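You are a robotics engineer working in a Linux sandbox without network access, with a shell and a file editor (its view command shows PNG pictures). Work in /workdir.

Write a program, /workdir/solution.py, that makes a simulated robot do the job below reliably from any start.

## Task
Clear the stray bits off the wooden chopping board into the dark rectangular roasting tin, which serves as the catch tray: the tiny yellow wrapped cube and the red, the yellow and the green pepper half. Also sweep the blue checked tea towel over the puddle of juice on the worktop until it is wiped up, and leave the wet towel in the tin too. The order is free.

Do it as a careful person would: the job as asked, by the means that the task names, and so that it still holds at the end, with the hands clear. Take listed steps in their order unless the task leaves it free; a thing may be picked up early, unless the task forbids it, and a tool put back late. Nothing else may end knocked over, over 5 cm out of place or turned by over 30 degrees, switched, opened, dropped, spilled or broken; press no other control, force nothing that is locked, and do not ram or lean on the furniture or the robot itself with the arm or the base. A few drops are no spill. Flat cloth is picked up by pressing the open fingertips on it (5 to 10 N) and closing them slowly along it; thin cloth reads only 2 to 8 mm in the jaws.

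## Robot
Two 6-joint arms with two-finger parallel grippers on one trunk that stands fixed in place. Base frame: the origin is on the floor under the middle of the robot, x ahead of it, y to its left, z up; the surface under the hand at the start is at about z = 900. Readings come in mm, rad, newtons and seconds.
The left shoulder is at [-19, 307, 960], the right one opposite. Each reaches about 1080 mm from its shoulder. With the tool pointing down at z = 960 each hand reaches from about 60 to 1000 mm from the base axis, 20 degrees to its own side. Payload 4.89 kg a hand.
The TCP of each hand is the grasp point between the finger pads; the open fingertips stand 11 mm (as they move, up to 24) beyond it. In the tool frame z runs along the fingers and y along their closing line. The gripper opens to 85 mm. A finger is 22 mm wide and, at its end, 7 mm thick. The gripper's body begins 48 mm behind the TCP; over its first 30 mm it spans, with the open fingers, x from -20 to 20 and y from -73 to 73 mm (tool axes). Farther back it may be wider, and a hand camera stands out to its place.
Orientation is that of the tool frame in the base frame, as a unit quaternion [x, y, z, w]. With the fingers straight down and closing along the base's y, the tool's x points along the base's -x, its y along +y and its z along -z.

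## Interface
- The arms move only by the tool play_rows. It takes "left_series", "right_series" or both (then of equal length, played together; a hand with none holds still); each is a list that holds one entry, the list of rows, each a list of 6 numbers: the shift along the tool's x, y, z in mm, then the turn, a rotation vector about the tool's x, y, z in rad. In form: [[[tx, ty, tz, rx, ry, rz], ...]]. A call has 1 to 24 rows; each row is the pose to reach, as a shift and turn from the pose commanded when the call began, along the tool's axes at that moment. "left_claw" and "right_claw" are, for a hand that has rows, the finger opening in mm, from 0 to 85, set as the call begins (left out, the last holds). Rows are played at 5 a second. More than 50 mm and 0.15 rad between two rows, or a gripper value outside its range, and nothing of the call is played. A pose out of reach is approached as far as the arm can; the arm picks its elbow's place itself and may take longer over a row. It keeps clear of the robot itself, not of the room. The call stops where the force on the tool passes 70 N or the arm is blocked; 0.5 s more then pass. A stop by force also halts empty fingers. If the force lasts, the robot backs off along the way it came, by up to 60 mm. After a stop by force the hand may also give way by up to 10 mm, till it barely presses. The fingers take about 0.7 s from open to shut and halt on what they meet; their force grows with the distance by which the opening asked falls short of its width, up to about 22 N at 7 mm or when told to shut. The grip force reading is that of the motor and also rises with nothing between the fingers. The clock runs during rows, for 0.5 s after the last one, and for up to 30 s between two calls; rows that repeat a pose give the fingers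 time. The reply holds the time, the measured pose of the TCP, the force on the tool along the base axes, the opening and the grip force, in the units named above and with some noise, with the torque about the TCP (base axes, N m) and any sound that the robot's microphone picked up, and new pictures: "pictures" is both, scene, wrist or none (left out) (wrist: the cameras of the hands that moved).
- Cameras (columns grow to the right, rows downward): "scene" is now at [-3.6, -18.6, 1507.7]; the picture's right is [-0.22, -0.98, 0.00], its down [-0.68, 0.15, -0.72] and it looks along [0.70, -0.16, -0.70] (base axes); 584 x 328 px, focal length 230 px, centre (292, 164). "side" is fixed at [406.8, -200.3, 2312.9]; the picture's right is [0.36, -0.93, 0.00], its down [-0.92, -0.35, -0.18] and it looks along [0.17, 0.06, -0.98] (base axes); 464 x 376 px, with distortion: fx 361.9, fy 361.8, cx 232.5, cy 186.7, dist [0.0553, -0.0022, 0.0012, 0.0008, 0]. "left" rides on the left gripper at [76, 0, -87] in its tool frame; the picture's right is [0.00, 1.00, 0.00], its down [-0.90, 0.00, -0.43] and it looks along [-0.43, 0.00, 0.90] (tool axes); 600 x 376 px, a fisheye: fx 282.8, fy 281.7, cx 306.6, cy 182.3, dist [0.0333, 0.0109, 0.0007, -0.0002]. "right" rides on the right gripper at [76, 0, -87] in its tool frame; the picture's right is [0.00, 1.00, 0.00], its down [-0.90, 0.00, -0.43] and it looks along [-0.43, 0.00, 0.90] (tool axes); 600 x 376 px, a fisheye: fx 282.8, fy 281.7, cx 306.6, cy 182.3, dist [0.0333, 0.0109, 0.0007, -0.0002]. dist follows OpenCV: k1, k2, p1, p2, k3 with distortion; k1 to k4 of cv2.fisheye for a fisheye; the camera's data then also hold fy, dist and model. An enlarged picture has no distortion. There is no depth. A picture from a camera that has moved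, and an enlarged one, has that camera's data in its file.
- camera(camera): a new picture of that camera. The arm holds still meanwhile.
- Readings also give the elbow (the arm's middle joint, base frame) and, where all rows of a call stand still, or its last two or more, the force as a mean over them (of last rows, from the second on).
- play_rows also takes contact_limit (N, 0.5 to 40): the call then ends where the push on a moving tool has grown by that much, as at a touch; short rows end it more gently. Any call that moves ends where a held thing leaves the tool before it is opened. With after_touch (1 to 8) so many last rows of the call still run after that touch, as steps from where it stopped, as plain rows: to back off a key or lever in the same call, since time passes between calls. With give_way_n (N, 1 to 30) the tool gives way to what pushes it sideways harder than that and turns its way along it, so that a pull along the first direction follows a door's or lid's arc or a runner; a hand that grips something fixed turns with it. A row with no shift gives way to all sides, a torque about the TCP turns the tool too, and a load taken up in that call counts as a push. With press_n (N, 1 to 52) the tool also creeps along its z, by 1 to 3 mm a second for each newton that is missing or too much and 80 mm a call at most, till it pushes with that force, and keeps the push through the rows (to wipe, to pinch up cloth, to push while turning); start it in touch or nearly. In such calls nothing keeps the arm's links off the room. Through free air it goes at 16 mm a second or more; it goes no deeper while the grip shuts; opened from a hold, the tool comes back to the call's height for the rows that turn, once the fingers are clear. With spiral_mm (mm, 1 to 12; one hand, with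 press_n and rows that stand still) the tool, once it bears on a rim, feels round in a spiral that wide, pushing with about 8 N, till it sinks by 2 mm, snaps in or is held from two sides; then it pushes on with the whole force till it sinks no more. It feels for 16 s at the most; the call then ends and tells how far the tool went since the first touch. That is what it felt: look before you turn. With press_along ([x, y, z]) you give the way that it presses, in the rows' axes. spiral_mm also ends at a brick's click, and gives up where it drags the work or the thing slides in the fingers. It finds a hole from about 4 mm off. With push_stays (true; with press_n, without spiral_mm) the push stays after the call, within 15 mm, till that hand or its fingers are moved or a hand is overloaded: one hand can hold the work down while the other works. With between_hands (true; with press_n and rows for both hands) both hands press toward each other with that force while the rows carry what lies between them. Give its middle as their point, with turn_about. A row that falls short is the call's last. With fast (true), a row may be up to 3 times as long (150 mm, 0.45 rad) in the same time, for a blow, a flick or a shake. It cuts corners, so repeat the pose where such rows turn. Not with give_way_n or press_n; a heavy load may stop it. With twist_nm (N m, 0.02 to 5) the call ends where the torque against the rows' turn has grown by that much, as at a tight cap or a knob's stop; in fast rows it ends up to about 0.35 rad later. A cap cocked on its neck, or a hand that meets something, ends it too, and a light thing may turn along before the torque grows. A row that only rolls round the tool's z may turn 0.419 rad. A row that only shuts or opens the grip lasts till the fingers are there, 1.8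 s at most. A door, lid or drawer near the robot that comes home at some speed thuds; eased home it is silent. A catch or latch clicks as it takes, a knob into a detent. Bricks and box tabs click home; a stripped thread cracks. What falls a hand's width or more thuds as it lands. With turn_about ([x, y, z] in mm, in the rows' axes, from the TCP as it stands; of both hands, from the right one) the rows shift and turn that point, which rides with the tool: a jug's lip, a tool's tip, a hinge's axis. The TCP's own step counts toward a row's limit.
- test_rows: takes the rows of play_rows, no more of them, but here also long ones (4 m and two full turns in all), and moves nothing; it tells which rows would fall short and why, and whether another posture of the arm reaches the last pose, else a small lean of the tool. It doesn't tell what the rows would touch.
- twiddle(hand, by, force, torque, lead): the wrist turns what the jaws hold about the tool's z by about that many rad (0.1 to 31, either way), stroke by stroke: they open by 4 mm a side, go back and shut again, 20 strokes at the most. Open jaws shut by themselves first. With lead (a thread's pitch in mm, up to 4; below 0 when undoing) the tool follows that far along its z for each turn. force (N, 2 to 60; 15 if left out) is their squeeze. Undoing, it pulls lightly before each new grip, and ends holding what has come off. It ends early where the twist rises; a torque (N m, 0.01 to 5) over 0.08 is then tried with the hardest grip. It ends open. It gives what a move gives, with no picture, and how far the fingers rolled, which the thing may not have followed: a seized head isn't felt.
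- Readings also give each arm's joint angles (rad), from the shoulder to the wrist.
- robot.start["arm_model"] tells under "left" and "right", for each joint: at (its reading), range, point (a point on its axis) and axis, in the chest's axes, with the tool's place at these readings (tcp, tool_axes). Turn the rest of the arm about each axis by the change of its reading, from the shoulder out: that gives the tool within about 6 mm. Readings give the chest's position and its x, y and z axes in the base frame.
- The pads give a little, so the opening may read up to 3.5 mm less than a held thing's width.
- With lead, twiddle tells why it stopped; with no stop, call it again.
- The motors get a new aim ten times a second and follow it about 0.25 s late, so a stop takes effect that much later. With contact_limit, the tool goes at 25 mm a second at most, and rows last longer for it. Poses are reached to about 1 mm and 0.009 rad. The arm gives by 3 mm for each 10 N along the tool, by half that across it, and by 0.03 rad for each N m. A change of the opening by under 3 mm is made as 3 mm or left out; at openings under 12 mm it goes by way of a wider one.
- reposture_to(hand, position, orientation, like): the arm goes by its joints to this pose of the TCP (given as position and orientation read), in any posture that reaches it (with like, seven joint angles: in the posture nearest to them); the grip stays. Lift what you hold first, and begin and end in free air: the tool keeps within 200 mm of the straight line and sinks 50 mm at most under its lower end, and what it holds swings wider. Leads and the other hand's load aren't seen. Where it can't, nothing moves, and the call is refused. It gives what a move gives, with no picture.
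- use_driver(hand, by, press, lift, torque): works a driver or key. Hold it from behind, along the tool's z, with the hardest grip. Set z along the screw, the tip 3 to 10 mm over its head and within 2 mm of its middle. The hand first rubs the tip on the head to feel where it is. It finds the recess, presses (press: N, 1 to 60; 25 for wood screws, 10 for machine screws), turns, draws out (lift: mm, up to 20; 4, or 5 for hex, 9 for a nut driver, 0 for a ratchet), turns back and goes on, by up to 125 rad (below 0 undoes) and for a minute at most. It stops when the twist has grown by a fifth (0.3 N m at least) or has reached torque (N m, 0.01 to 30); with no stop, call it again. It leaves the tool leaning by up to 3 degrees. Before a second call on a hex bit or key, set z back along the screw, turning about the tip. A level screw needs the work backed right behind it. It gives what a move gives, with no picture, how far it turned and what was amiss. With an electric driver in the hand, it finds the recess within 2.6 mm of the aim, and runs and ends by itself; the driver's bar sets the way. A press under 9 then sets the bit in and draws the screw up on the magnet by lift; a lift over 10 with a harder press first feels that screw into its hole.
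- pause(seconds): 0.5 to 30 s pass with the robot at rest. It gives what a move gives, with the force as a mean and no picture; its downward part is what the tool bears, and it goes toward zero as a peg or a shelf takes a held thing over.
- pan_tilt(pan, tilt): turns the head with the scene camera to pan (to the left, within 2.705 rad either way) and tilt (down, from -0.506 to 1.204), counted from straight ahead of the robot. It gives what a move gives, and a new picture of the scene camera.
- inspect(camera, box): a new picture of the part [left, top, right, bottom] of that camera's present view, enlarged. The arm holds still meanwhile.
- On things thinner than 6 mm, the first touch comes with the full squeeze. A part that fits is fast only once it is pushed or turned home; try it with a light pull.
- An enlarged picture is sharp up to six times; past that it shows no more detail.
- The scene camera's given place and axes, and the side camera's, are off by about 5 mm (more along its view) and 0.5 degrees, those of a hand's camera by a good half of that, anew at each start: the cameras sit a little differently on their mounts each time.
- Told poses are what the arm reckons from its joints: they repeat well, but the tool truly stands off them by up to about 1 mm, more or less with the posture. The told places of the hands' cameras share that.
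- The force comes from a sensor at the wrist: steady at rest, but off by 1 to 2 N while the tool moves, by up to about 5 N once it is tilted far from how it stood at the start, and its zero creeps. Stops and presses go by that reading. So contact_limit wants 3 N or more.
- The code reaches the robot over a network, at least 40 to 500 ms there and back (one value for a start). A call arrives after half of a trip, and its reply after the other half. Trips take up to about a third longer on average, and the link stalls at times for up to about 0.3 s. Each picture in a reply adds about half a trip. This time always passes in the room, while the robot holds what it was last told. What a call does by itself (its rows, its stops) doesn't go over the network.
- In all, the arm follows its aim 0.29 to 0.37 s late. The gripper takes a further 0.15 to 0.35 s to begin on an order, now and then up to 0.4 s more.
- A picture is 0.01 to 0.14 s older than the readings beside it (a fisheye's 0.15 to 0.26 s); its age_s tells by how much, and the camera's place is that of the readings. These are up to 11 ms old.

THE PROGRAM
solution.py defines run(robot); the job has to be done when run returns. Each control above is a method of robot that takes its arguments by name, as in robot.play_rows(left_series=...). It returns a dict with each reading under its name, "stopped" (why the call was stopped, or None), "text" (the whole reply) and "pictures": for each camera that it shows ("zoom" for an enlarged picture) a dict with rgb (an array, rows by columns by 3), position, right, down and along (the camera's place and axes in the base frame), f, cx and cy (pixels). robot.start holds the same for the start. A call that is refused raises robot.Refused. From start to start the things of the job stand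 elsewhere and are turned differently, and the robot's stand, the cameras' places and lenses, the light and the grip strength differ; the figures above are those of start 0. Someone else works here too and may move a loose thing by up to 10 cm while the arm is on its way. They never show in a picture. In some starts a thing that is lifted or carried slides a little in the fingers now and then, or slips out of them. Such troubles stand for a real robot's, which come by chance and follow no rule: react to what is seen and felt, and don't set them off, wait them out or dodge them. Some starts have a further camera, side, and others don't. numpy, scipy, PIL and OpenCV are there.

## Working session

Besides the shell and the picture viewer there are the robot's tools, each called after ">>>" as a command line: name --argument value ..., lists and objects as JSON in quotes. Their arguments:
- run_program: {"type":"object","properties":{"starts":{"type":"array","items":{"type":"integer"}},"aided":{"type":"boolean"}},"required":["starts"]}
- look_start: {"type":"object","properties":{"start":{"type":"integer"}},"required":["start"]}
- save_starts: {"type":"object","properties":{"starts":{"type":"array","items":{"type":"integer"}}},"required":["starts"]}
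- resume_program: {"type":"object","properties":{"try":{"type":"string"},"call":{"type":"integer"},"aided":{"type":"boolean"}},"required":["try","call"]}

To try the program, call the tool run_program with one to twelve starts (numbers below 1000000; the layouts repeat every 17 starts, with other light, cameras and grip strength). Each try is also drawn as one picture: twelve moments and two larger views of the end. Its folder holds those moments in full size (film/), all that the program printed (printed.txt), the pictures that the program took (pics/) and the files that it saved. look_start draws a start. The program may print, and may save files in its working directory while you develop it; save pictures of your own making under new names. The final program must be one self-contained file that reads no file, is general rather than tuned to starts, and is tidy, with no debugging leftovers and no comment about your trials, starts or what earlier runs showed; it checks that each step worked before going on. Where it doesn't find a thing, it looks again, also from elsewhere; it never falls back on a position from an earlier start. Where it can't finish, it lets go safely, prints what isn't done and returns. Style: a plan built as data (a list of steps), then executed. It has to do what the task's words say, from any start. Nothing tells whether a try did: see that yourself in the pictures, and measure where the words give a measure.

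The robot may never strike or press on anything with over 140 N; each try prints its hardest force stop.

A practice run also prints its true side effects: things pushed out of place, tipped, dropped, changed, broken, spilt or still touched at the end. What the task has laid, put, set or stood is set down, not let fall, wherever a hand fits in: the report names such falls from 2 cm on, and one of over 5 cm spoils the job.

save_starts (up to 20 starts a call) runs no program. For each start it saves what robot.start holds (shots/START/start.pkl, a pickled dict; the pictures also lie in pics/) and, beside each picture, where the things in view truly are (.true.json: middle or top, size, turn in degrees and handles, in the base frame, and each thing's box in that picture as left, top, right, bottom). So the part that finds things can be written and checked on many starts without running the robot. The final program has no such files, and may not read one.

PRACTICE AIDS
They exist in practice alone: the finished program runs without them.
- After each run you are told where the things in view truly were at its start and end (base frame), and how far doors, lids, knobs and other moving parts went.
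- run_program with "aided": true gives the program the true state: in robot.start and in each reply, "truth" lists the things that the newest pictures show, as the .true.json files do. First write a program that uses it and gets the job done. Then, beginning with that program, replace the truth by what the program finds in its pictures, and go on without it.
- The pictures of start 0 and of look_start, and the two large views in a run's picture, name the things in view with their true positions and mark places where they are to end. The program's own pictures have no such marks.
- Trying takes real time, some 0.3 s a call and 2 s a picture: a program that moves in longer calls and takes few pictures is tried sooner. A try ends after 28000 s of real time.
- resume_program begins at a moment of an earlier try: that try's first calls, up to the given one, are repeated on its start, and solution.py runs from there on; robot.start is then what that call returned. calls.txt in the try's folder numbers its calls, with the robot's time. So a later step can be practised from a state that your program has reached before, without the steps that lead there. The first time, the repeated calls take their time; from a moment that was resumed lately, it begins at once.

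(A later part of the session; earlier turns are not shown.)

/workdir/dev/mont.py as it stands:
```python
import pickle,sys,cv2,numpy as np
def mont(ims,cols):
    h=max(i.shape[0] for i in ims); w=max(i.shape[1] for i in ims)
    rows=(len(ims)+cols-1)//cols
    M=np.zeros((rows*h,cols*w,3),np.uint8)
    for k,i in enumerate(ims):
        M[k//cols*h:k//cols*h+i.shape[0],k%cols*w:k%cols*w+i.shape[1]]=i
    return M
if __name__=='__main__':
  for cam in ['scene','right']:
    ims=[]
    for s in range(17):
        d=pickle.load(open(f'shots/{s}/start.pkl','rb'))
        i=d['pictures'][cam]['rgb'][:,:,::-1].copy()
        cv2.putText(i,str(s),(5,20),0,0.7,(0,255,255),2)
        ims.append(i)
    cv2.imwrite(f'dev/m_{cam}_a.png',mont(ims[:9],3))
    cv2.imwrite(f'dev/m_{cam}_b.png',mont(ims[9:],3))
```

View /workdir/dev/m_right_a.png

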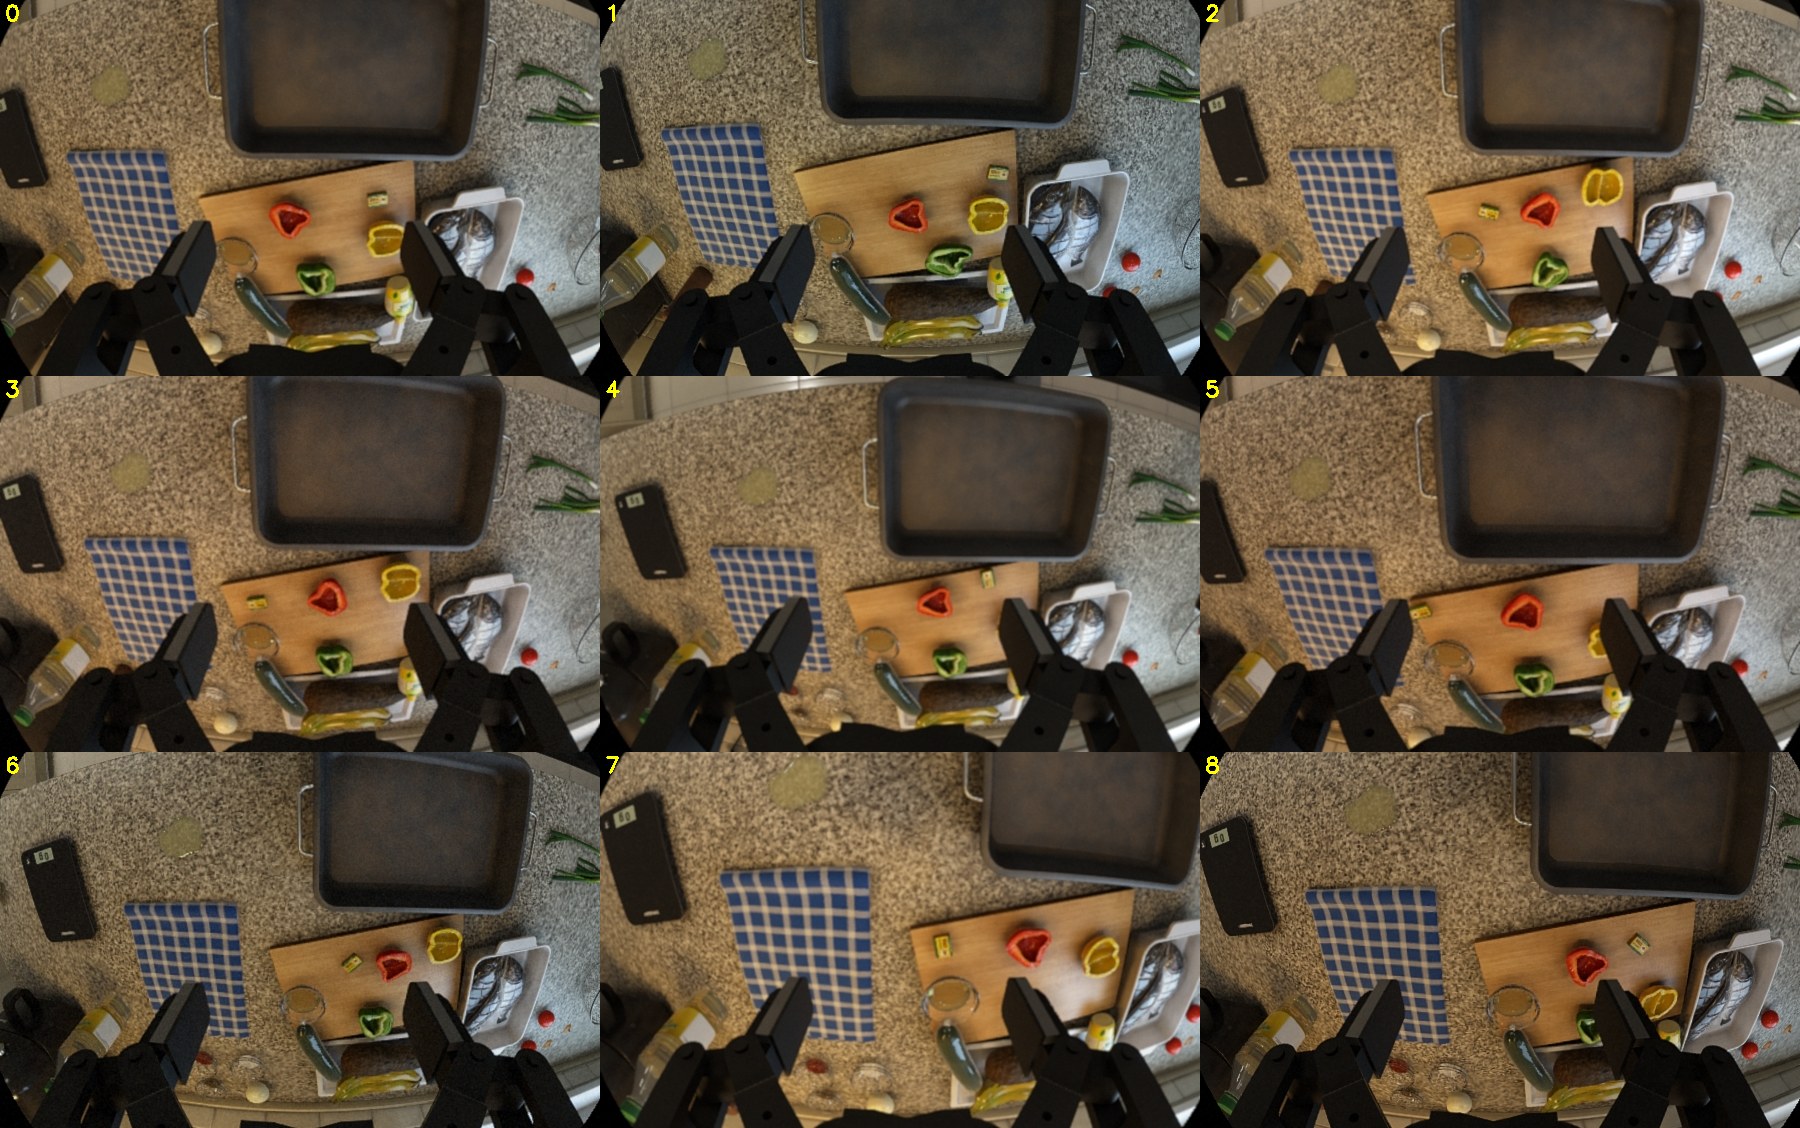

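View /workdir/dev/m_right_b.png

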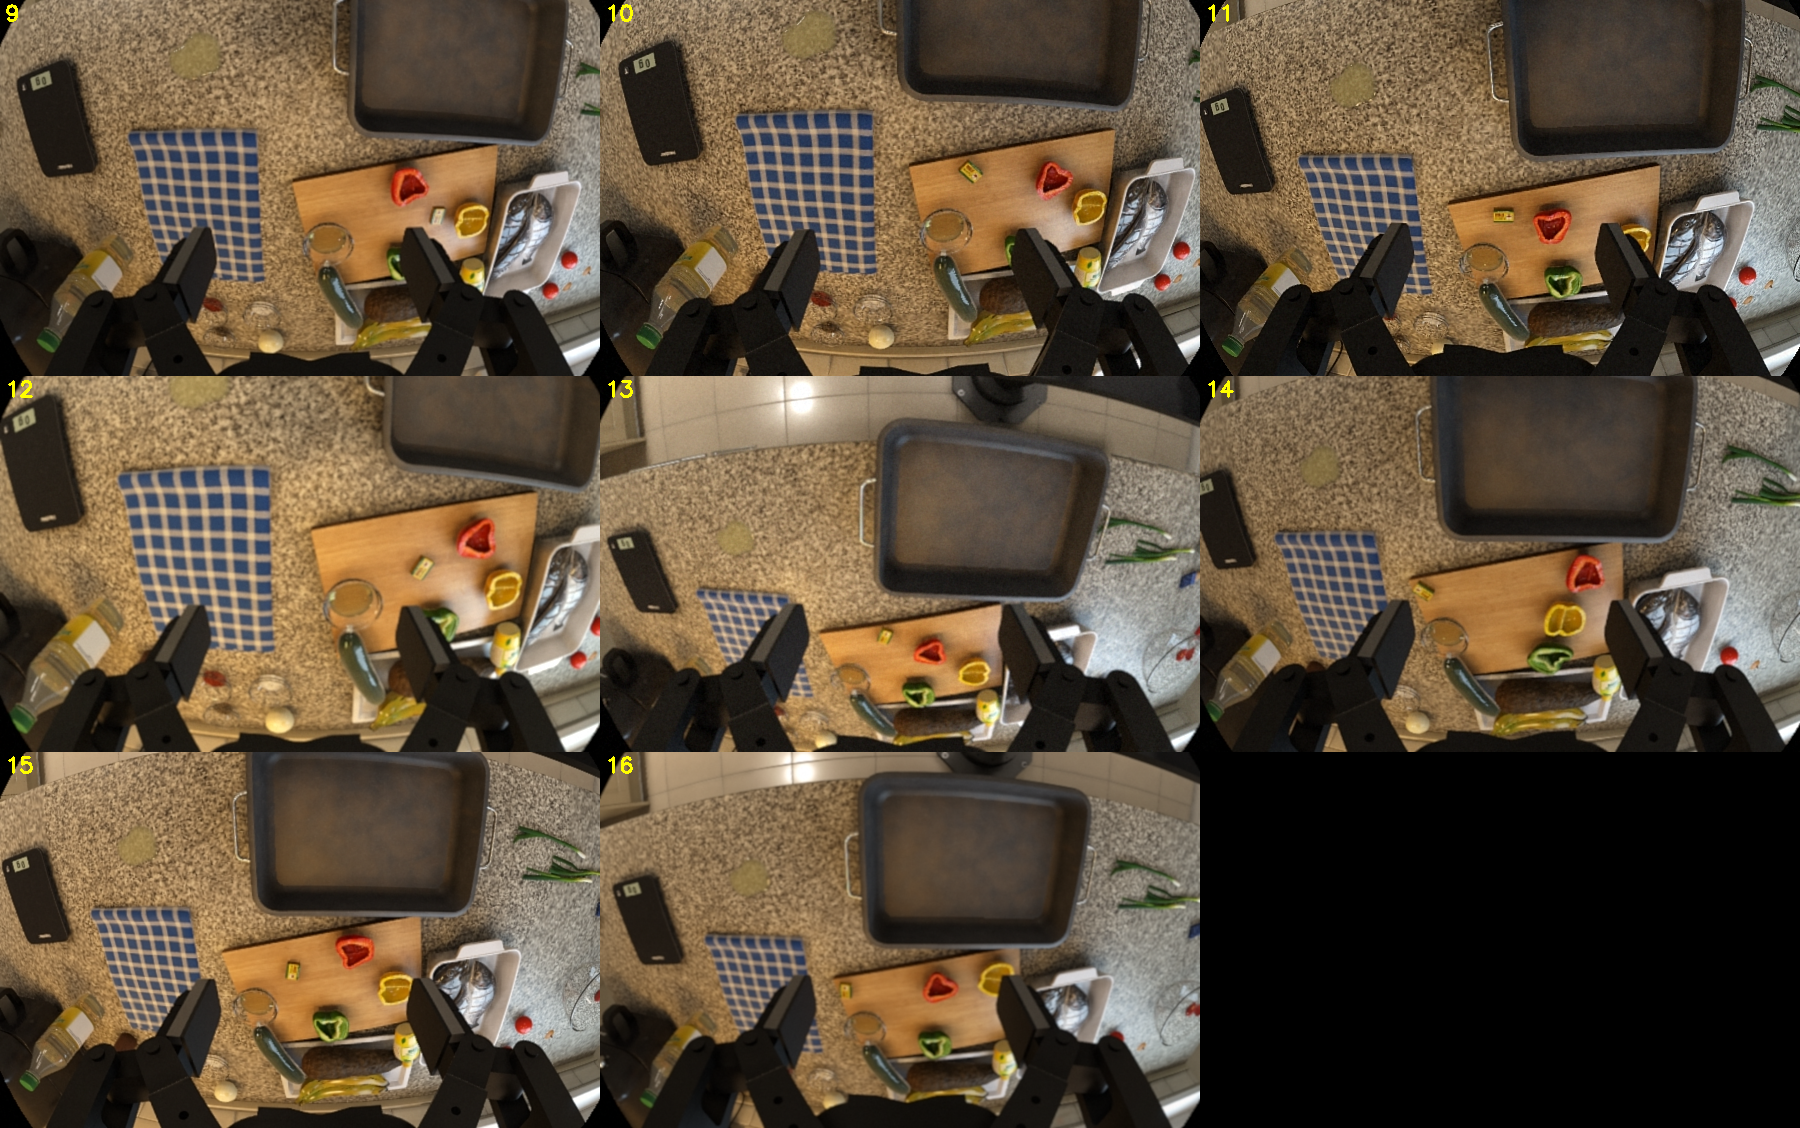

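View /workdir/dev/m_scene_a.png

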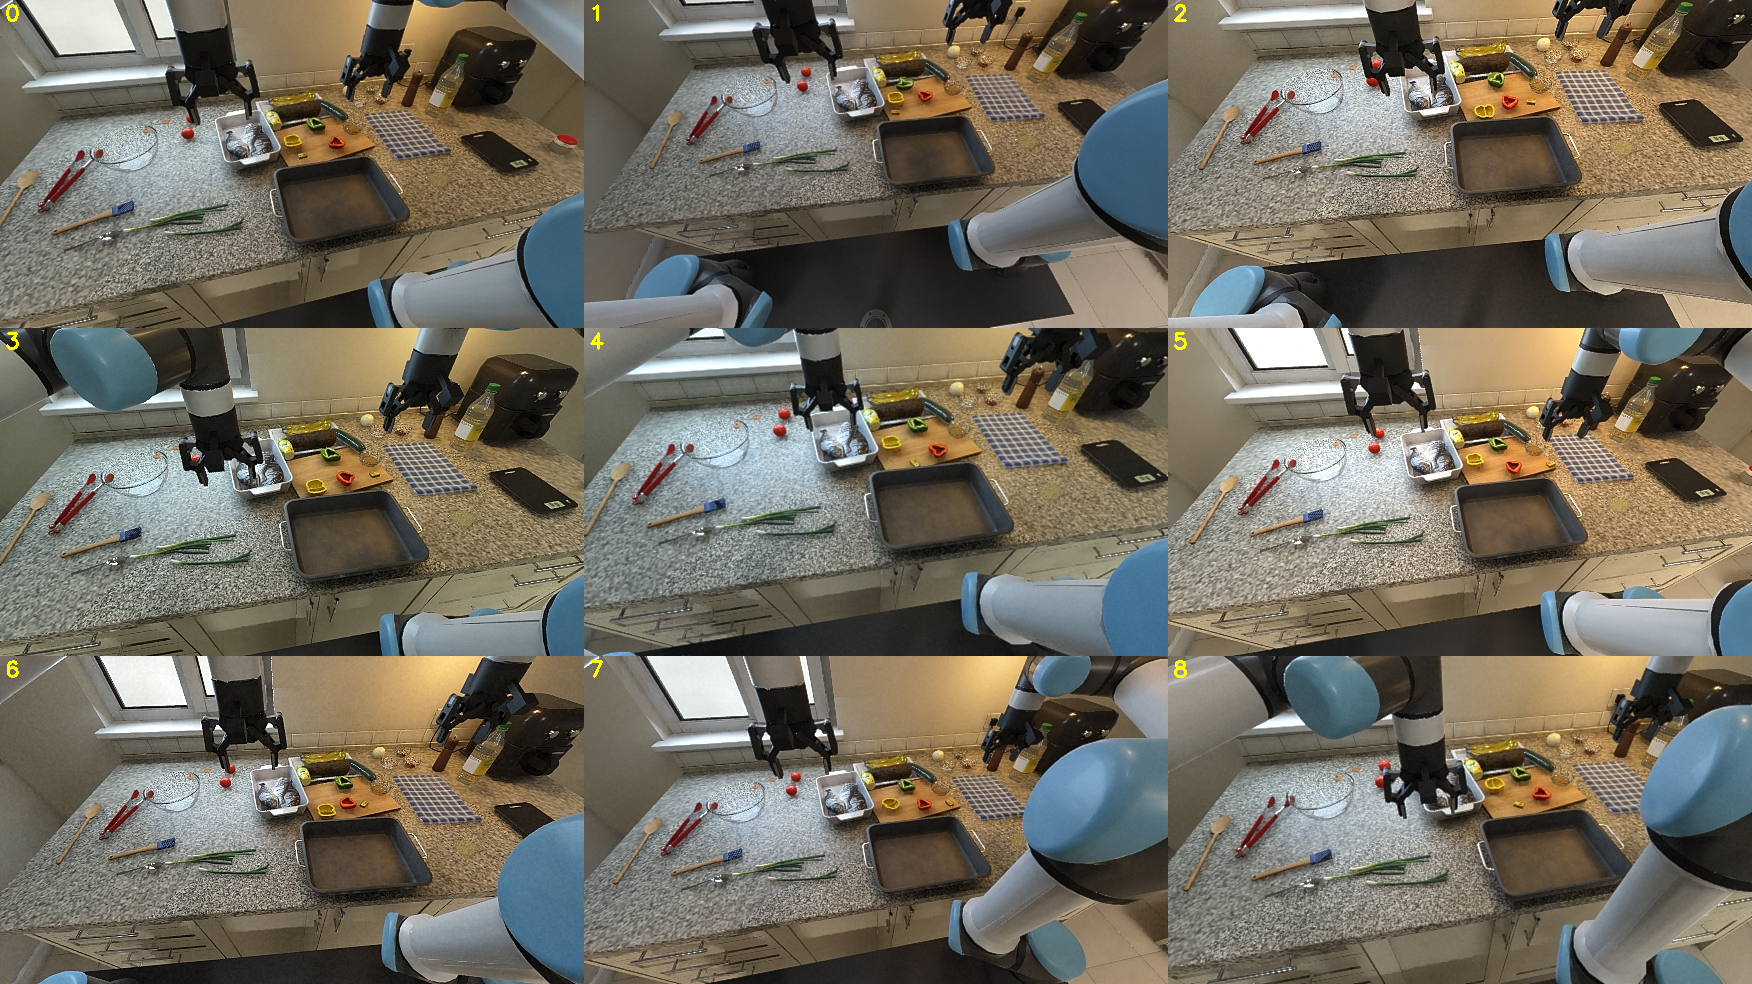

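```bash
cd /workdir; cat > dev/base.py <<'E'
import math, pickle
import cv2
import numpy as np
from scipy.spatial.transform import Rotation as Rot

DOWN = Rot.from_quat([0, 1, 0, 0])

def attitude(yaw=0.0, pitch=0.0):
    return Rot.from_euler('z', yaw) * Rot.from_euler('y', pitch) * DOWN

def project(pic, P):
    d = np.asarray(P, float) - pic['position']
    x, y, z = d @ pic['right'], d @ pic['down'], d @ pic['along']
    fx, fy = pic['f'], pic.get('fy', pic['f'])
    if pic.get('model') == 'fisheye':
        r = np.hypot(x, y) + 1e-9
        t = np.arctan2(r, z)
        k = pic['dist']
        s = t * (1 + k[0]*t**2 + k[1]*t**4 + k[2]*t**6 + k[3]*t**8) / r
        return fx*x*s + pic['cx'], fy*y*s + pic['cy']
    z = np.maximum(z, 1e-6)
    return fx*x/z + pic['cx'], fy*y/z + pic['cy']

class Hand:
    def __init__(s, robot):
        s.robot = robot; s.last = robot.start; s.n = 0
    @property
    def p(s): return np.array(s.last['right_position'], float)
    @property
    def R(s): return Rot.from_quat(s.last['right_orientation'])
    def play(s, poses, claw=None, **kw):
        p, R = s.p, s.R
        rows = [[*map(float, R.inv().apply(q - p)), *map(float, (R.inv()*Q).as_rotvec())] for q, Q in poses]
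        if claw is not None: kw['right_claw'] = float(claw)
        s.last = s.robot.play_rows(right_series=[rows], **kw)
        r = s.last
        print('t', r['t'], 'p', r['right_position'], 'F', r['right_contact_force'], 'op', r['right_opening'], 'g', r['right_grasp_force'], 'stop', r['stopped'])
        return r
    def path(s, pts, Q=None, step=45.0, turn=0.13):
        Q = s.R if Q is None else Q
        pts = [s.p] + [np.array(q, float) for q in pts]
        L = np.r_[0, np.cumsum([np.linalg.norm(b-a) for a, b in zip(pts, pts[1:])])]
        rv = (s.R.inv()*Q).as_rotvec()
        n = max(1, math.ceil(L[-1]/step), math.ceil(np.linalg.norm(rv)/turn))
        out = []
        for k in range(1, n+1):
            q = np.array([np.interp(L[-1]*k/n, L, [a[i] for a in pts]) for i in range(3)])
            out.append((q, s.R*Rot.from_rotvec(rv*k/n)))
        return out
    def go(s, p, Q=None, step=45.0, claw=None, hold=0, pictures=None, **kw):
        poses = s.path([p], Q, step)
        poses += [poses[-1]]*hold
        while poses:
            chunk, poses = poses[:24], poses[24:]
            k = dict(kw)
            if pictures and not poses: k['pictures'] = pictures
            r = s.play(chunk, claw, **k)
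            if r['stopped']: break
        return r
    def save(s, r, tag):
        s.n += 1
        pickle.dump(r, open(f'{s.n:02d}_{tag}.pkl', 'wb'))
E
cat > dev/e1.py <<'E'
def run(robot):
    h = Hand(robot)
    print(robot.start.get('truth'))
    r = robot.pan_tilt(pan=-0.5, tilt=0.0); print(r['text']); print(r.keys())
    r = h.go([560, -300, 1250], attitude(0, 0.0), hold=2, pictures='wrist'); h.save(r, 'a'); print(r['text'])
    r = robot.inspect(camera='right', box=[200, 80, 440, 260]); h.save(r, 'z'); print(r['text']); print({k: (v if k != 'rgb' else v.shape) for k, v in r['pictures']['zoom'].items()})
    r = h.go([660, -300, 1150], attitude(0, 0.2), hold=2, pictures='wrist'); h.save(r, 'b')
    r = h.go([470, -650, 1200], attitude(0, 0.0), hold=2, pictures='wrist'); h.save(r, 'c')
    r = h.go([440, -650, 1050], attitude(0, 0.0), hold=2, pictures='wrist'); h.save(r, 'd')
    r = robot.inspect(camera='right', box=[200, 0, 400, 180]); h.save(r, 'z')
    r = robot.camera(camera='right'); print(r['text'], r.keys())
    r = robot.test_rows(right_series=[[[-450, 0, 100, 0, 0, 0]]]); print(r)
    for c in (60, 40, 20, 0):
        r = h.go(h.p, h.R, claw=c, hold=3, pictures='wrist'); h.save(r, f'claw{c}')
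E
cat dev/base.py dev/e1.py > solution.py
```

```text
(no output)
```

>>> run_program --starts '[0]' --aided true

```text
start 0: the program ran to its end; ended at 22 s after 13 calls; force stops 0; side effects: none; picture: runs/002_start0/film.png
truly, at the start (base frame, mm): green pepper half middle [767.0, -295.0, 936.0], turned -148.0 degrees; roasting tin middle [390.0, -250.0, 932.0], turned -90.0 degrees; red pepper half middle [636.0, -342.0, 934.0], turned -148.0 degrees; yellow pepper half middle [681.0, -179.0, 933.0], turned -90.0 degrees; stock cube middle [610.0, -200.0, 923.0], turned -80.0 degrees; tea towel middle [690.0, -682.0, 903.0], its own corners [[853.0, -802.0, 901.0], [851.0, -797.0, 903.0], [844.0, -798.0, 904.0], [840.0, -797.0, 906.0]], 26% lying open; spring onion middle [380.0, 148.0, 904.0], turned -90.0 degrees; chopping board middle [698.0, -300.0, 909.0], turned -78.0 degrees; spring onion middle [452.0, 197.0, 904.0], turned -90.0 degrees; oil bowl middle [717.0, -444.0, 937.0], turned -90.0 degrees; spring onion middle [425.0, 264.0, 905.0], turned -90.0 degrees
truly, at the end (base frame, mm): green pepper half middle [767.0, -295.0, 936.0], turned -148.0 degrees; roasting tin middle [390.0, -250.0, 932.0], turned -90.0 degrees; red pepper half middle [636.0, -342.0, 934.0], turned -148.0 degrees; yellow pepper half middle [681.0, -179.0, 933.0], turned -90.0 degrees; stock cube middle [610.0, -200.0, 923.0], turned -80.0 degrees; tea towel middle [690.0, -682.0, 903.0], its own corners [[853.0, -802.0, 901.0], [851.0, -797.0, 903.0], [844.0, -798.0, 904.0], [840.0, -797.0, 906.0]], 26% lying open; kitchen scale middle [490.0, -970.0, 909.0], turned -86.0 degrees; oil bowl middle [717.0, -444.0, 937.0], turned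 -90.0 degrees; spring onion middle [380.0, 148.0, 904.0], turned -90.0 degrees; kitchen scale tare button middle [408.0, -1031.0, 919.0], slid to -0.0 (shut 0.0, open 2.0); spring onion middle [452.0, 197.0, 904.0], turned -90.0 degrees; spring onion middle [425.0, 264.0, 905.0], turned -90.0 degrees; sunflower oil bottle middle [790.0, -910.0, 1036.0], turned -70.0 degrees
truly, parts that move: kitchen scale tare button slides from 0 (shut) to 2 (open) mm: -0 at the start, -0 to -0 on the way, -0 at the end
: '', 'truth': [{'name': 'green pepper half', 'centre': [767.0, -295.0, 936.0], 'size': [89.0, 70.0, 36.0], 'yaw': -148.0, 'tilt': 0, 'foot_top_z': [918.0, 954.0]}, {'name': 'roasting tin', 'centre': [390.0, -250.0, 932.0], 'size': [400.0, 270.0, 65.0], 'yaw': -90.0, 'tilt': 0, 'foot_top_z': [900.0, 965.0], 'handles': [[390.0, -53.0, 962.0], [390.0, -447.0, 962.0]]}, {'name': 'red pepper half', 'centre': [636.0, -342.0, 934.0], 'size': [66.0, 63.0, 31.0], 'yaw': -148.0, 'tilt': 0, 'foot_top_z': [918.0, 949.0]}, {'name': 'yellow pepper half', 'centre': [681.0, -179.0, 933.0], 'size': [67.0, 73.0, 31.0], 'yaw': -90.0, 'tilt': 0, 'foot_top_z': [918.0, 949.0]}, {'name': 'stock cube', 'centre': [610.0, -200.0, 923.0], 'size': [33.0, 24.0, 11.0], 'yaw': -80.0, 'tilt': 0, 'foot_top_z': [918.0, 929.0]}, {'name': 'tea towel', 'centre': [690.0, -682.0, 903.0], 'corners': [[856.0, -570.0, 901.0], [529.0, -559.0, 901.0], [522.0, -787.0, 902.0], [853.0, -802.0, 901.0]], 'top_z': 916.0, 'own_corners': [[853.0, -802.0, 901.0], [851.0, -797.0, 903.0], [844.0, -798.0, 904.0], [840.0, -797.0, 906.0]], 'lies_open': 0.26}, {'name': 'kitchen scale', 'centre': [490.0, -970.0, 909.0], 'size': [170.0, 220.0, 18.0], 'yaw': -86.0, 'tilt': 0, 'foot_top_z': [900.0, 918.0]}, {'name': 'oil bowl',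 'centre': [717.0, -444.0, 937.0], 'size': [87.0, 87.0, 38.0], 'yaw': -90.0, 'tilt': 0, 'foot_top_z': [918.0, 956.0]}, {'name': 'spring onion', 'centre': [380.0, 148.0, 904.0], 'size': [227.0, 40.0, 8.0], 'yaw': -90.0, 'tilt': 11, 'foot_top_z': [894.0, 915.0]}, {'name': 'kitchen scale tare button', 'centre': [408.0, -1031.0, 919.0], 'handles': [[408.0, -1031.0, 921.0]], 'moves': 'slides', 'axis': [0.0, 0.0, -1.0], 'now': -0.0, 'shut_open': [0.0, 2.0]}, {'name': 'spring onion', 'centre': [452.0, 197.0, 904.0], 'size': [230.0, 26.0, 9.0], 'yaw': -90.0, 'tilt': 4, 'foot_top_z': [899.0, 910.0]}, {'name': 'spring onion', 'centre': [425.0, 264.0, 905.0], 'size': [227.0, 39.0, 10.0], 'yaw': -90.0, 'tilt': 0, 'foot_top_z': [900.0, 910.0]}, {'name': 'sunflower oil bottle', 'centre': [790.0, -910.0, 1036.0], 'size': [80.0, 80.0, 273.0], 'yaw': -70.0, 'tilt': 0, 'foot_top_z': [900.0, 1173.0]}], 'pictures': {}}
t 15.0 p [440.0, -649.7, 1050.5] F [0.5, 0.5, 1.1] op 59.9 g 0.0 stop None
t 17.4 p [440.0, -649.7, 1049.9] F [0.3, 0.7, 1.3] op 40.0 g 0.1 stop None
t 19.6 p [440.0, -649.7, 1049.9] F [0.4, 0.6, 1.1] op 20.0 g 0.0 stop None
t 21.8 p [440.0, -649.7, 1049.9] F [0.5, 0.7, 1.3] op 0.0 g 16.6 stop None
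```

```bash
cd /workdir; ls -R runs/002_start0; cut -c1-600 runs/002_start0/printed.txt | grep -v "^left\|^chest" | head -70; cat runs/002_start0/calls.txt | cut -c1-200
```

```text
runs/002_start0:
01_a.pkl
02_z.pkl
03_b.pkl
04_c.pkl
05_d.pkl
06_z.pkl
07_claw60.pkl
08_claw40.pkl
09_claw20.pkl
10_claw0.pkl
calls.txt
film
film.png
pics
printed.txt
solution.py

runs/002_start0/film:
00_0s.png
01_0s.png
02_2s.png
03_2s.png
04_9s.png
05_9s.png
06_15s.png
07_15s.png
08_22s.png
09_22s.png
10_22s.png
11_22s.png

runs/002_start0/pics:
000_left.json
000_left.png
000_right.json
000_right.png
000_scene.json
000_scene.png
000_side.json
000_side.png
001_scene.json
001_scene.png
002_right.json
002_right.png
003_zoom.json
003_zoom.png
004_right.json
004_right.png
005_right.json
005_right.png
007_right.json
007_right.png
008_zoom.json
008_zoom.png
009_right.json
009_right.png
011_right.json
011_right.png
013_right.json
013_right.png
014_right.json
014_right.png
015_right.json
015_right.png
[{'name': 'green pepper half', 'centre': [767.0, -295.0, 936.0], 'size': [89.0, 70.0, 36.0], 'yaw': -148.0, 'tilt': 0, 'foot_top_z': [918.0, 954.0]}, {'name': 'roasting tin', 'centre': [390.0, -250.0, 932.0], 'size': [400.0, 270.0, 65.0], 'yaw': -90.0, 'tilt': 0, 'foot_top_z': [900.0, 965.0], 'handles': [[390.0, -53.0, 962.0], [390.0, -447.0, 962.0]]}, {'name': 'red pepper half', 'centre': [636.0, -342.0, 934.0], 'size': [66.0, 63.0, 31.0], 'yaw': -148.0, 'tilt': 0, 'foot_top_z': [918.0, 949.0]}, {'name': 'yellow pepper half', 'centre': [681.0, -179.0, 933.0], 'size': [67.0, 73.0, 31.0], 'yaw'
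t: 1.7
right_position: [462.7, -315.8, 1235.4]
right_orientation: [-0.001, 1.0, 0.0, -0.001]
right_contact_force: [0.0, 0.0, 0.1]
right_moment: [-0.01, -0.01, 0.0]
right_opening: 85.3
right_grasp_force: 0.0
right_joint angles: [-0.075, -0.201, 0.0, 1.51, 1.307, 1.571, -0.075]
right_elbow: [-24.1, -407.1, 1376.9]
head pan, tilt: [-0.499, -0.002]
dict_keys(['stopped', 'text', 't', 'left_position', 'left_orientation', 'left_contact_force', 'left_moment', 'left_opening', 'left_grasp_force', 'left_joint angles', 'left_elbow', 'right_position', 'right_orientation', 'right_contact_force', 'right_moment', 'right_opening', 'right_grasp_force', 'right_joint angles', 'right_elbow', 'chest position', 'chest axes', 'head pan, tilt', 'truth', 'pictures'])
t 3.7 p [560.0, -300.3, 1249.6] F [0.4, 0.7, 0.2] op 85.3 g 0.1 stop None
t: 3.7
right_position: [560.0, -300.3, 1249.6]
right_orientation: [-0.001, 1.0, 0.0, -0.001]
right_contact_force: [0.4, 0.7, 0.2]
right_mean force: [0.56, 0.69, 0.85]
right_moment: [-0.08, 0.07, 0.02]
right_opening: 85.3
right_grasp_force: 0.1
right_joint angles: [-0.028, 0.047, 0.0, 1.246, 1.292, 1.571, -0.03]
right_elbow: [80.0, -414.0, 1385.0]
right joints allow a turn about the tool's z of: [2.967, -2.967]
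head pan, tilt: [-0.499, -0.002]
2.26 times; it has an f, cx and cy of its own
{'position': array([ 483.7, -300.6, 1337.7]), 'right': array([-1.5e-03,  1.0e+00, -2.0e-04]), 'down': array([0.9042, 0.0015, 0.4272]), 'along': array([ 4.272e-01,  5.000e-04, -9.042e-01]), 'f': 639.2, 'cx': 262.2, 'cy': 332.9, 'age_s': 0.219, 'rgb': (600, 600, 3)}
t 6.2 p [659.9, -300.2, 1150.6] F [0.1, 1.2, 0.8] op 85.3 g 0.0 stop None
t 9.4 p [468.4, -649.0, 1200.7] F [0.1, 0.8, 0.2] op 85.3 g 0.1 stop None
t 11.6 p [439.9, -649.8, 1050.4] F [0.3, 0.6, 0.9] op 85.3 g 0.0 stop None
taken dict_keys(['stopped', 'text', 'taken', 'truth', 'pictures'])
{'stopped': None, 'text': 'every row is in reach', 'every row is in reach': '', 'truth': [{'name': 'green pepper half', 'centre': [767.0, -295.0, 936.0], 'size': [89.0, 70.0, 36.0], 'yaw': -148.0, 'tilt': 0, 'foot_top_z': [918.0, 954.0]}, {'name': 'roasting tin', 'centre': [390.0, -250.0, 932.0], 'size': [400.0, 270.0, 65.0], 'yaw': -90.0, 'tilt': 0, 'foot_top_z': [900.0, 965.0], 'handles': [[390.0, -53.0, 962.0], [390.0, -447.0, 962.0]]}, {'name': 'red pepper half', 'centre': [636.0, -342.0, 934.0], 'size': [66.0, 63.0, 31.0], 'yaw': -148.0, 'tilt': 0, 'foot_top_z': [918.0, 949.0]}, {'name': 
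t 15.0 p [440.0, -649.7, 1050.5] F [0.5, 0.5, 1.1] op 59.9 g 0.0 stop None
t 17.4 p [440.0, -649.7, 1049.9] F [0.3, 0.7, 1.3] op 40.0 g 0.1 stop None
t 19.6 p [440.0, -649.7, 1049.9] F [0.4, 0.6, 1.1] op 20.0 g 0.0 stop None
t 21.8 p [440.0, -649.7, 1049.9] F [0.5, 0.7, 1.3] op 0.0 g 16.6 stop None
1 1.7 s pan_tilt
2 3.7 s play_rows
3 4.0 s inspect
4 6.2 s play_rows
5 9.4 s play_rows
6 11.6 s play_rows
7 12.0 s inspect
8 12.3 s camera
9 12.7 s test_rows
10 15.0 s play_rows
11 17.4 s play_rows
12 19.6 s play_rows
13 21.8 s play_rows
```

```bash
cd /workdir; cat > dev/mm.py <<'E'
import sys,cv2
sys.path.insert(0,'/workdir/dev')
from mont import mont
out,cols,scale=sys.argv[1],int(sys.argv[2]),float(sys.argv[3])
ims=[]
for f in sys.argv[4:]:
    i=cv2.imread(f); i=cv2.resize(i,None,fx=scale,fy=scale,interpolation=cv2.INTER_AREA)
    cv2.putText(i,f.split('/')[-1][:-4],(4,14),0,0.45,(0,255,255),1); ims.append(i)
cv2.imwrite(out,mont(ims,cols))
E
cd runs/002_start0/pics; python3 /workdir/dev/mm.py /workdir/dev/v.png 3 1 001_scene.png 002_right.png 004_right.png 005_right.png 007_right.png 013_right.png; python3 /workdir/dev/mm.py /workdir/dev/v2.png 2 1 003_zoom.png 008_zoom.png
```

```text
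(no output)
```

View /workdir/dev/v.png

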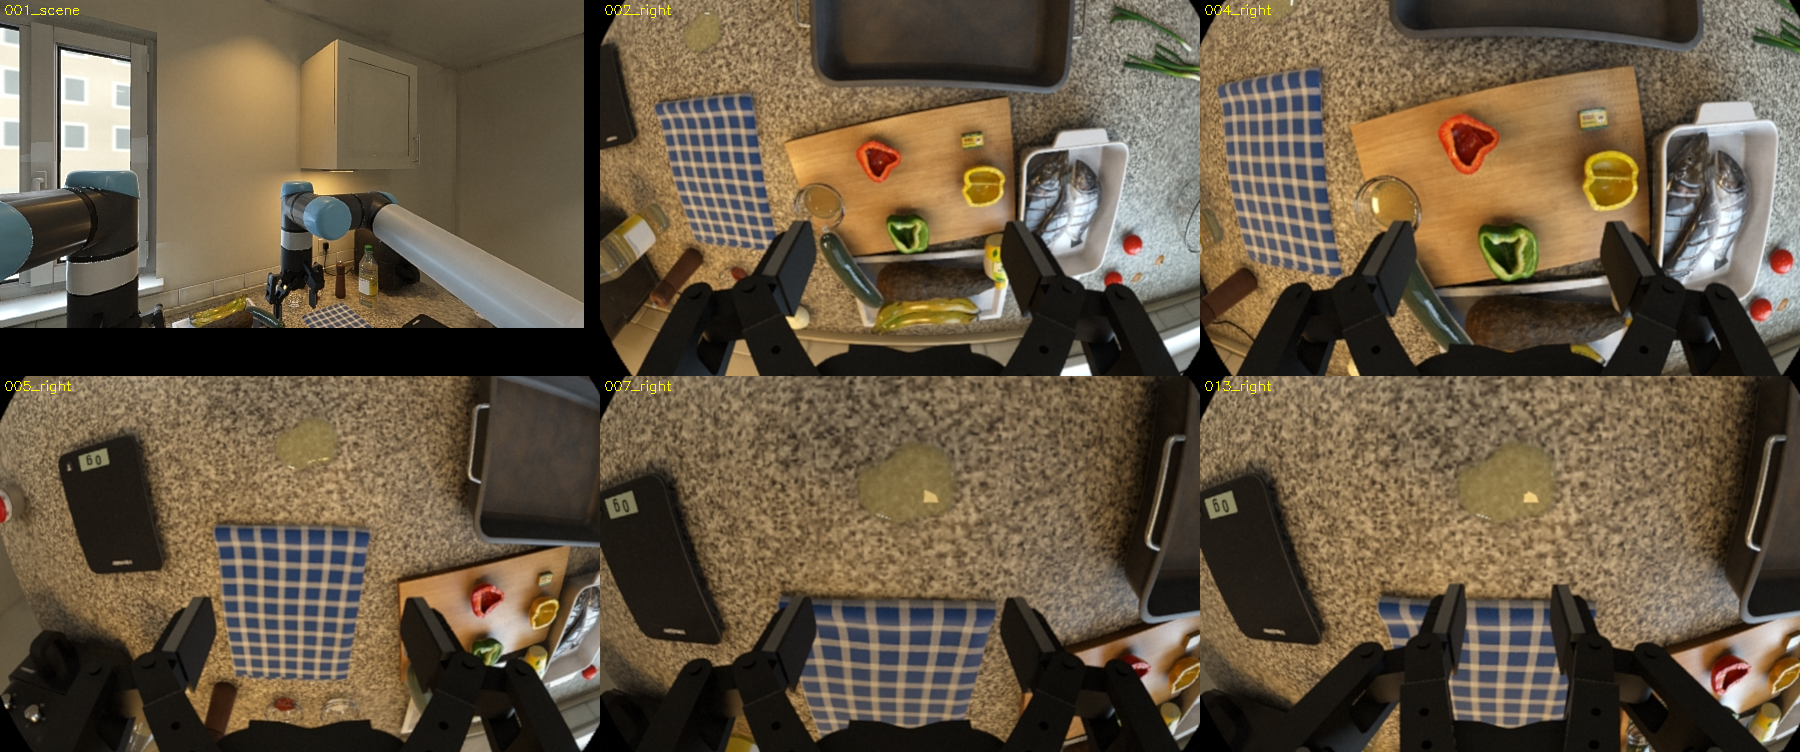

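View /workdir/dev/v2.png

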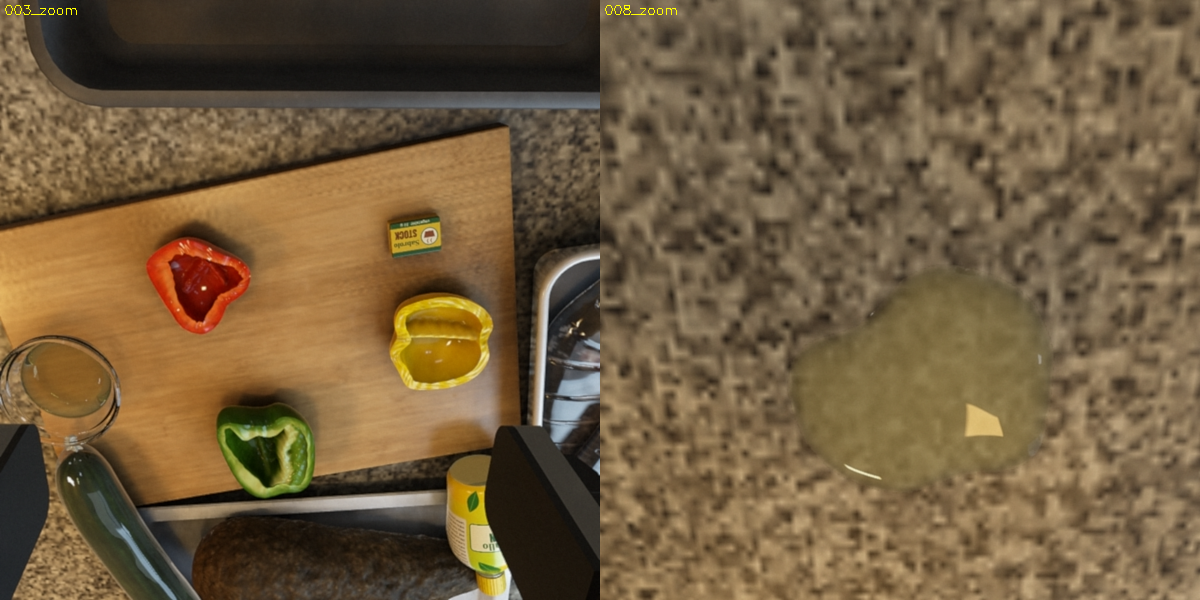

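```bash
cd /workdir; cat > dev/e2.py <<'E'
def tw(r):
    for t in r.get('truth', []):
        if t['name'] == 'tea towel': print('   TOWEL', {k: v for k, v in t.items() if k != 'name'})
def run(robot):
    h = Hand(robot)
    T = [t for t in robot.start['truth'] if t['name'] == 'tea towel'][0]
    c = np.array(T['centre'])
    Q = attitude(0)
    robot.pan_tilt(pan=-0.7, tilt=0.7)
    h.go([c[0], c[1], 1050], Q, hold=1, pictures='both')
    h.go([c[0], c[1], 940], Q)
    r = h.go([c[0], c[1], 905], Q, step=5, contact_limit=4)
    print(r['text'])
    r = h.play([(h.p, Q)]*5, press_n=8, pictures='wrist')
    for o in (70, 55, 40, 25, 12, 0):
        r = h.play([(h.p, Q)]*4, claw=o, press_n=8)
    print(r['text'])
    r = h.go(h.p + [0, 0, 40], Q, step=10, hold=2, pictures='both'); tw(r)
    r = h.go(h.p + [0, 0, 80], Q, step=15, hold=2, pictures='both'); tw(r)
    r = h.go(h.p + [-50, 0, 100], Q, step=15, hold=2, pictures='both'); tw(r)
    r = h.go([400, -660, 1200], Q, step=20, hold=2, pictures='both'); tw(r)
    robot.camera(camera='side')
E
cat dev/base.py dev/e2.py > solution.py
```

```text
(no output)
```

>>> run_program --starts '[0]' --aided true

```text
start 0: the program ran to its end; ended at 37 s after 16 calls; force stops 0; side effects: tea towel is still touched; tea towel was laid on the spill, not wiped over it; picture: runs/003_start0/film.png
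truly, at the start (base frame, mm): green pepper half middle [767.0, -295.0, 936.0], turned -148.0 degrees; roasting tin middle [390.0, -250.0, 932.0], turned -90.0 degrees; red pepper half middle [636.0, -342.0, 934.0], turned -148.0 degrees; yellow pepper half middle [681.0, -179.0, 933.0], turned -90.0 degrees; stock cube middle [610.0, -200.0, 923.0], turned -80.0 degrees; tea towel middle [690.0, -682.0, 903.0], its own corners [[853.0, -802.0, 901.0], [851.0, -797.0, 903.0], [844.0, -798.0, 904.0], [840.0, -797.0, 906.0]], 26% lying open; spring onion middle [380.0, 148.0, 904.0], turned -90.0 degrees; chopping board middle [698.0, -300.0, 909.0], turned -78.0 degrees; spring onion middle [452.0, 197.0, 904.0], turned -90.0 degrees; oil bowl middle [717.0, -444.0, 937.0], turned -90.0 degrees; spring onion middle [425.0, 264.0, 905.0], turned -90.0 degrees
truly, at the end (base frame, mm): green pepper half middle [767.0, -295.0, 936.0], turned -148.0 degrees; roasting tin middle [390.0, -250.0, 932.0], turned -90.0 degrees; red pepper half middle [636.0, -342.0, 934.0], turned -148.0 degrees; yellow pepper half middle [681.0, -179.0, 933.0], turned -90.0 degrees; stock cube middle [610.0, -200.0, 923.0], turned -80.0 degrees; tea towel middle [398.0, -663.0, 1122.0], its own corners [[462.0, -701.0, 1032.0], [472.0, -695.0, 1046.0], [471.0, -697.0, 1051.0], [473.0, -698.0, 1059.0]], 9% lying open; spring onion middle [380.0, 148.0, 904.0], turned -90.0 degrees; spring onion middle [452.0, 197.0, 904.0], turned -90.0 degrees; spring onion middle [425.0, 264.0, 905.0], turned -90.0 degrees; kitchen scale middle [490.0, -970.0, 909.0], turned -86.0 degrees
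truly, parts that move: top pan unit pan drawer slides from 0 (shut) to 475 (open) mm: 0 at the start, 0 to 0 on the way, 0 at the end
.4 g 1.2 stop None
t 24.6 p [690.8, -683.6, 926.8] F [1.1, -2.0, 8.3] op 7.3 g 9.8 stop None
t: 24.6
left_position: [387.2, 27.1, 1269.4]
left_orientation: [0.0, 1.0, 0.0, 0.0]
left_contact_force: [-0.2, 0.4, 0.4]
left_mean force: [-0.09, 0.25, 0.39]
left_moment: [-0.08, -0.01, 0.01]
left_opening: 85.3
left_grasp_force: 0.1
left_joint angles: [0.611, 0.054, 0.0, 1.187, 1.241, 1.571, 0.611]
left_elbow: [75.0, 400.8, 1384.1]
right_position: [690.8, -683.6, 926.8]
right_orientation: [0.001, 1.0, -0.002, 0.0]
right_contact_force: [1.1, -2.0, 8.3]
right_mean force: [0.54, -1.73, 8.49]
right_moment: [-0.04, -0.04, 0.01]
right_opening: 7.3
right_grasp_force: 9.8
right_joint angles: [-0.592, 0.522, 0.0, 1.468, 1.991, 1.573, -0.59]
right_elbow: [240.0, -533.0, 1327.8]
right joints allow a turn about the tool's z of: [3.491, -2.443]
chest position: [0.0, 0.3, 960.0]
chest axes: [[1.0, 0.0, 0.0002], [0.0, 1.0, -0.0001], [-0.0002, 0.0001, 1.0]]
head pan, tilt: [-0.698, 0.702]
t 26.8 p [690.8, -682.1, 963.1] F [-0.2, -0.5, -0.8] op 6.5 g 8.1 stop None
   TOWEL {'centre': [691.0, -674.0, 919.0], 'corners': [[846.0, -581.0, 901.0], [553.0, -562.0, 911.0], [541.0, -766.0, 901.0], [837.0, -769.0, 901.0]], 'top_z': 973.0, 'own_corners': [[837.0, -769.0, 901.0], [836.0, -764.0, 903.0], [829.0, -764.0, 904.0], [823.0, -763.0, 906.0]], 'lies_open': 0.19}
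t 29.5 p [691.0, -682.4, 1043.9] F [1.3, 0.5, -1.6] op 6.5 g 8.3 stop None
   TOWEL {'centre': [691.0, -687.0, 970.0], 'corners': [[783.0, -744.0, 901.0], [816.0, -660.0, 978.0], [557.0, -658.0, 905.0], [582.0, -762.0, 971.0]], 'top_z': 1053.0, 'own_corners': [[783.0, -744.0, 901.0], [782.0, -735.0, 904.0], [776.0, -735.0, 906.0], [775.0, -732.0, 911.0]], 'lies_open': 0.1}
t 32.6 p [640.2, -682.9, 1142.6] F [0.1, 0.0, -1.2] op 6.5 g 7.9 stop None
   TOWEL {'centre': [638.0, -687.0, 1067.0], 'corners': [[762.0, -680.0, 1044.0], [756.0, -656.0, 1068.0], [515.0, -655.0, 998.0], [533.0, -760.0, 1065.0]], 'top_z': 1152.0, 'own_corners': [[704.0, -721.0, 976.0], [713.0, -716.0, 989.0], [711.0, -718.0, 995.0], [713.0, -719.0, 1003.0]], 'lies_open': 0.09}
t 36.7 p [399.8, -659.2, 1198.9] F [0.6, 1.1, -0.1] op 6.5 g 8.5 stop None
   TOWEL {'centre': [398.0, -663.0, 1122.0], 'corners': [[520.0, -658.0, 1100.0], [515.0, -633.0, 1124.0], [276.0, -627.0, 1053.0], [292.0, -734.0, 1119.0]], 'top_z': 1208.0, 'own_corners': [[461.0, -701.0, 1032.0], [471.0, -695.0, 1045.0], [470.0, -696.0, 1051.0], [472.0, -697.0, 1059.0]], 'lies_open': 0.09}
```

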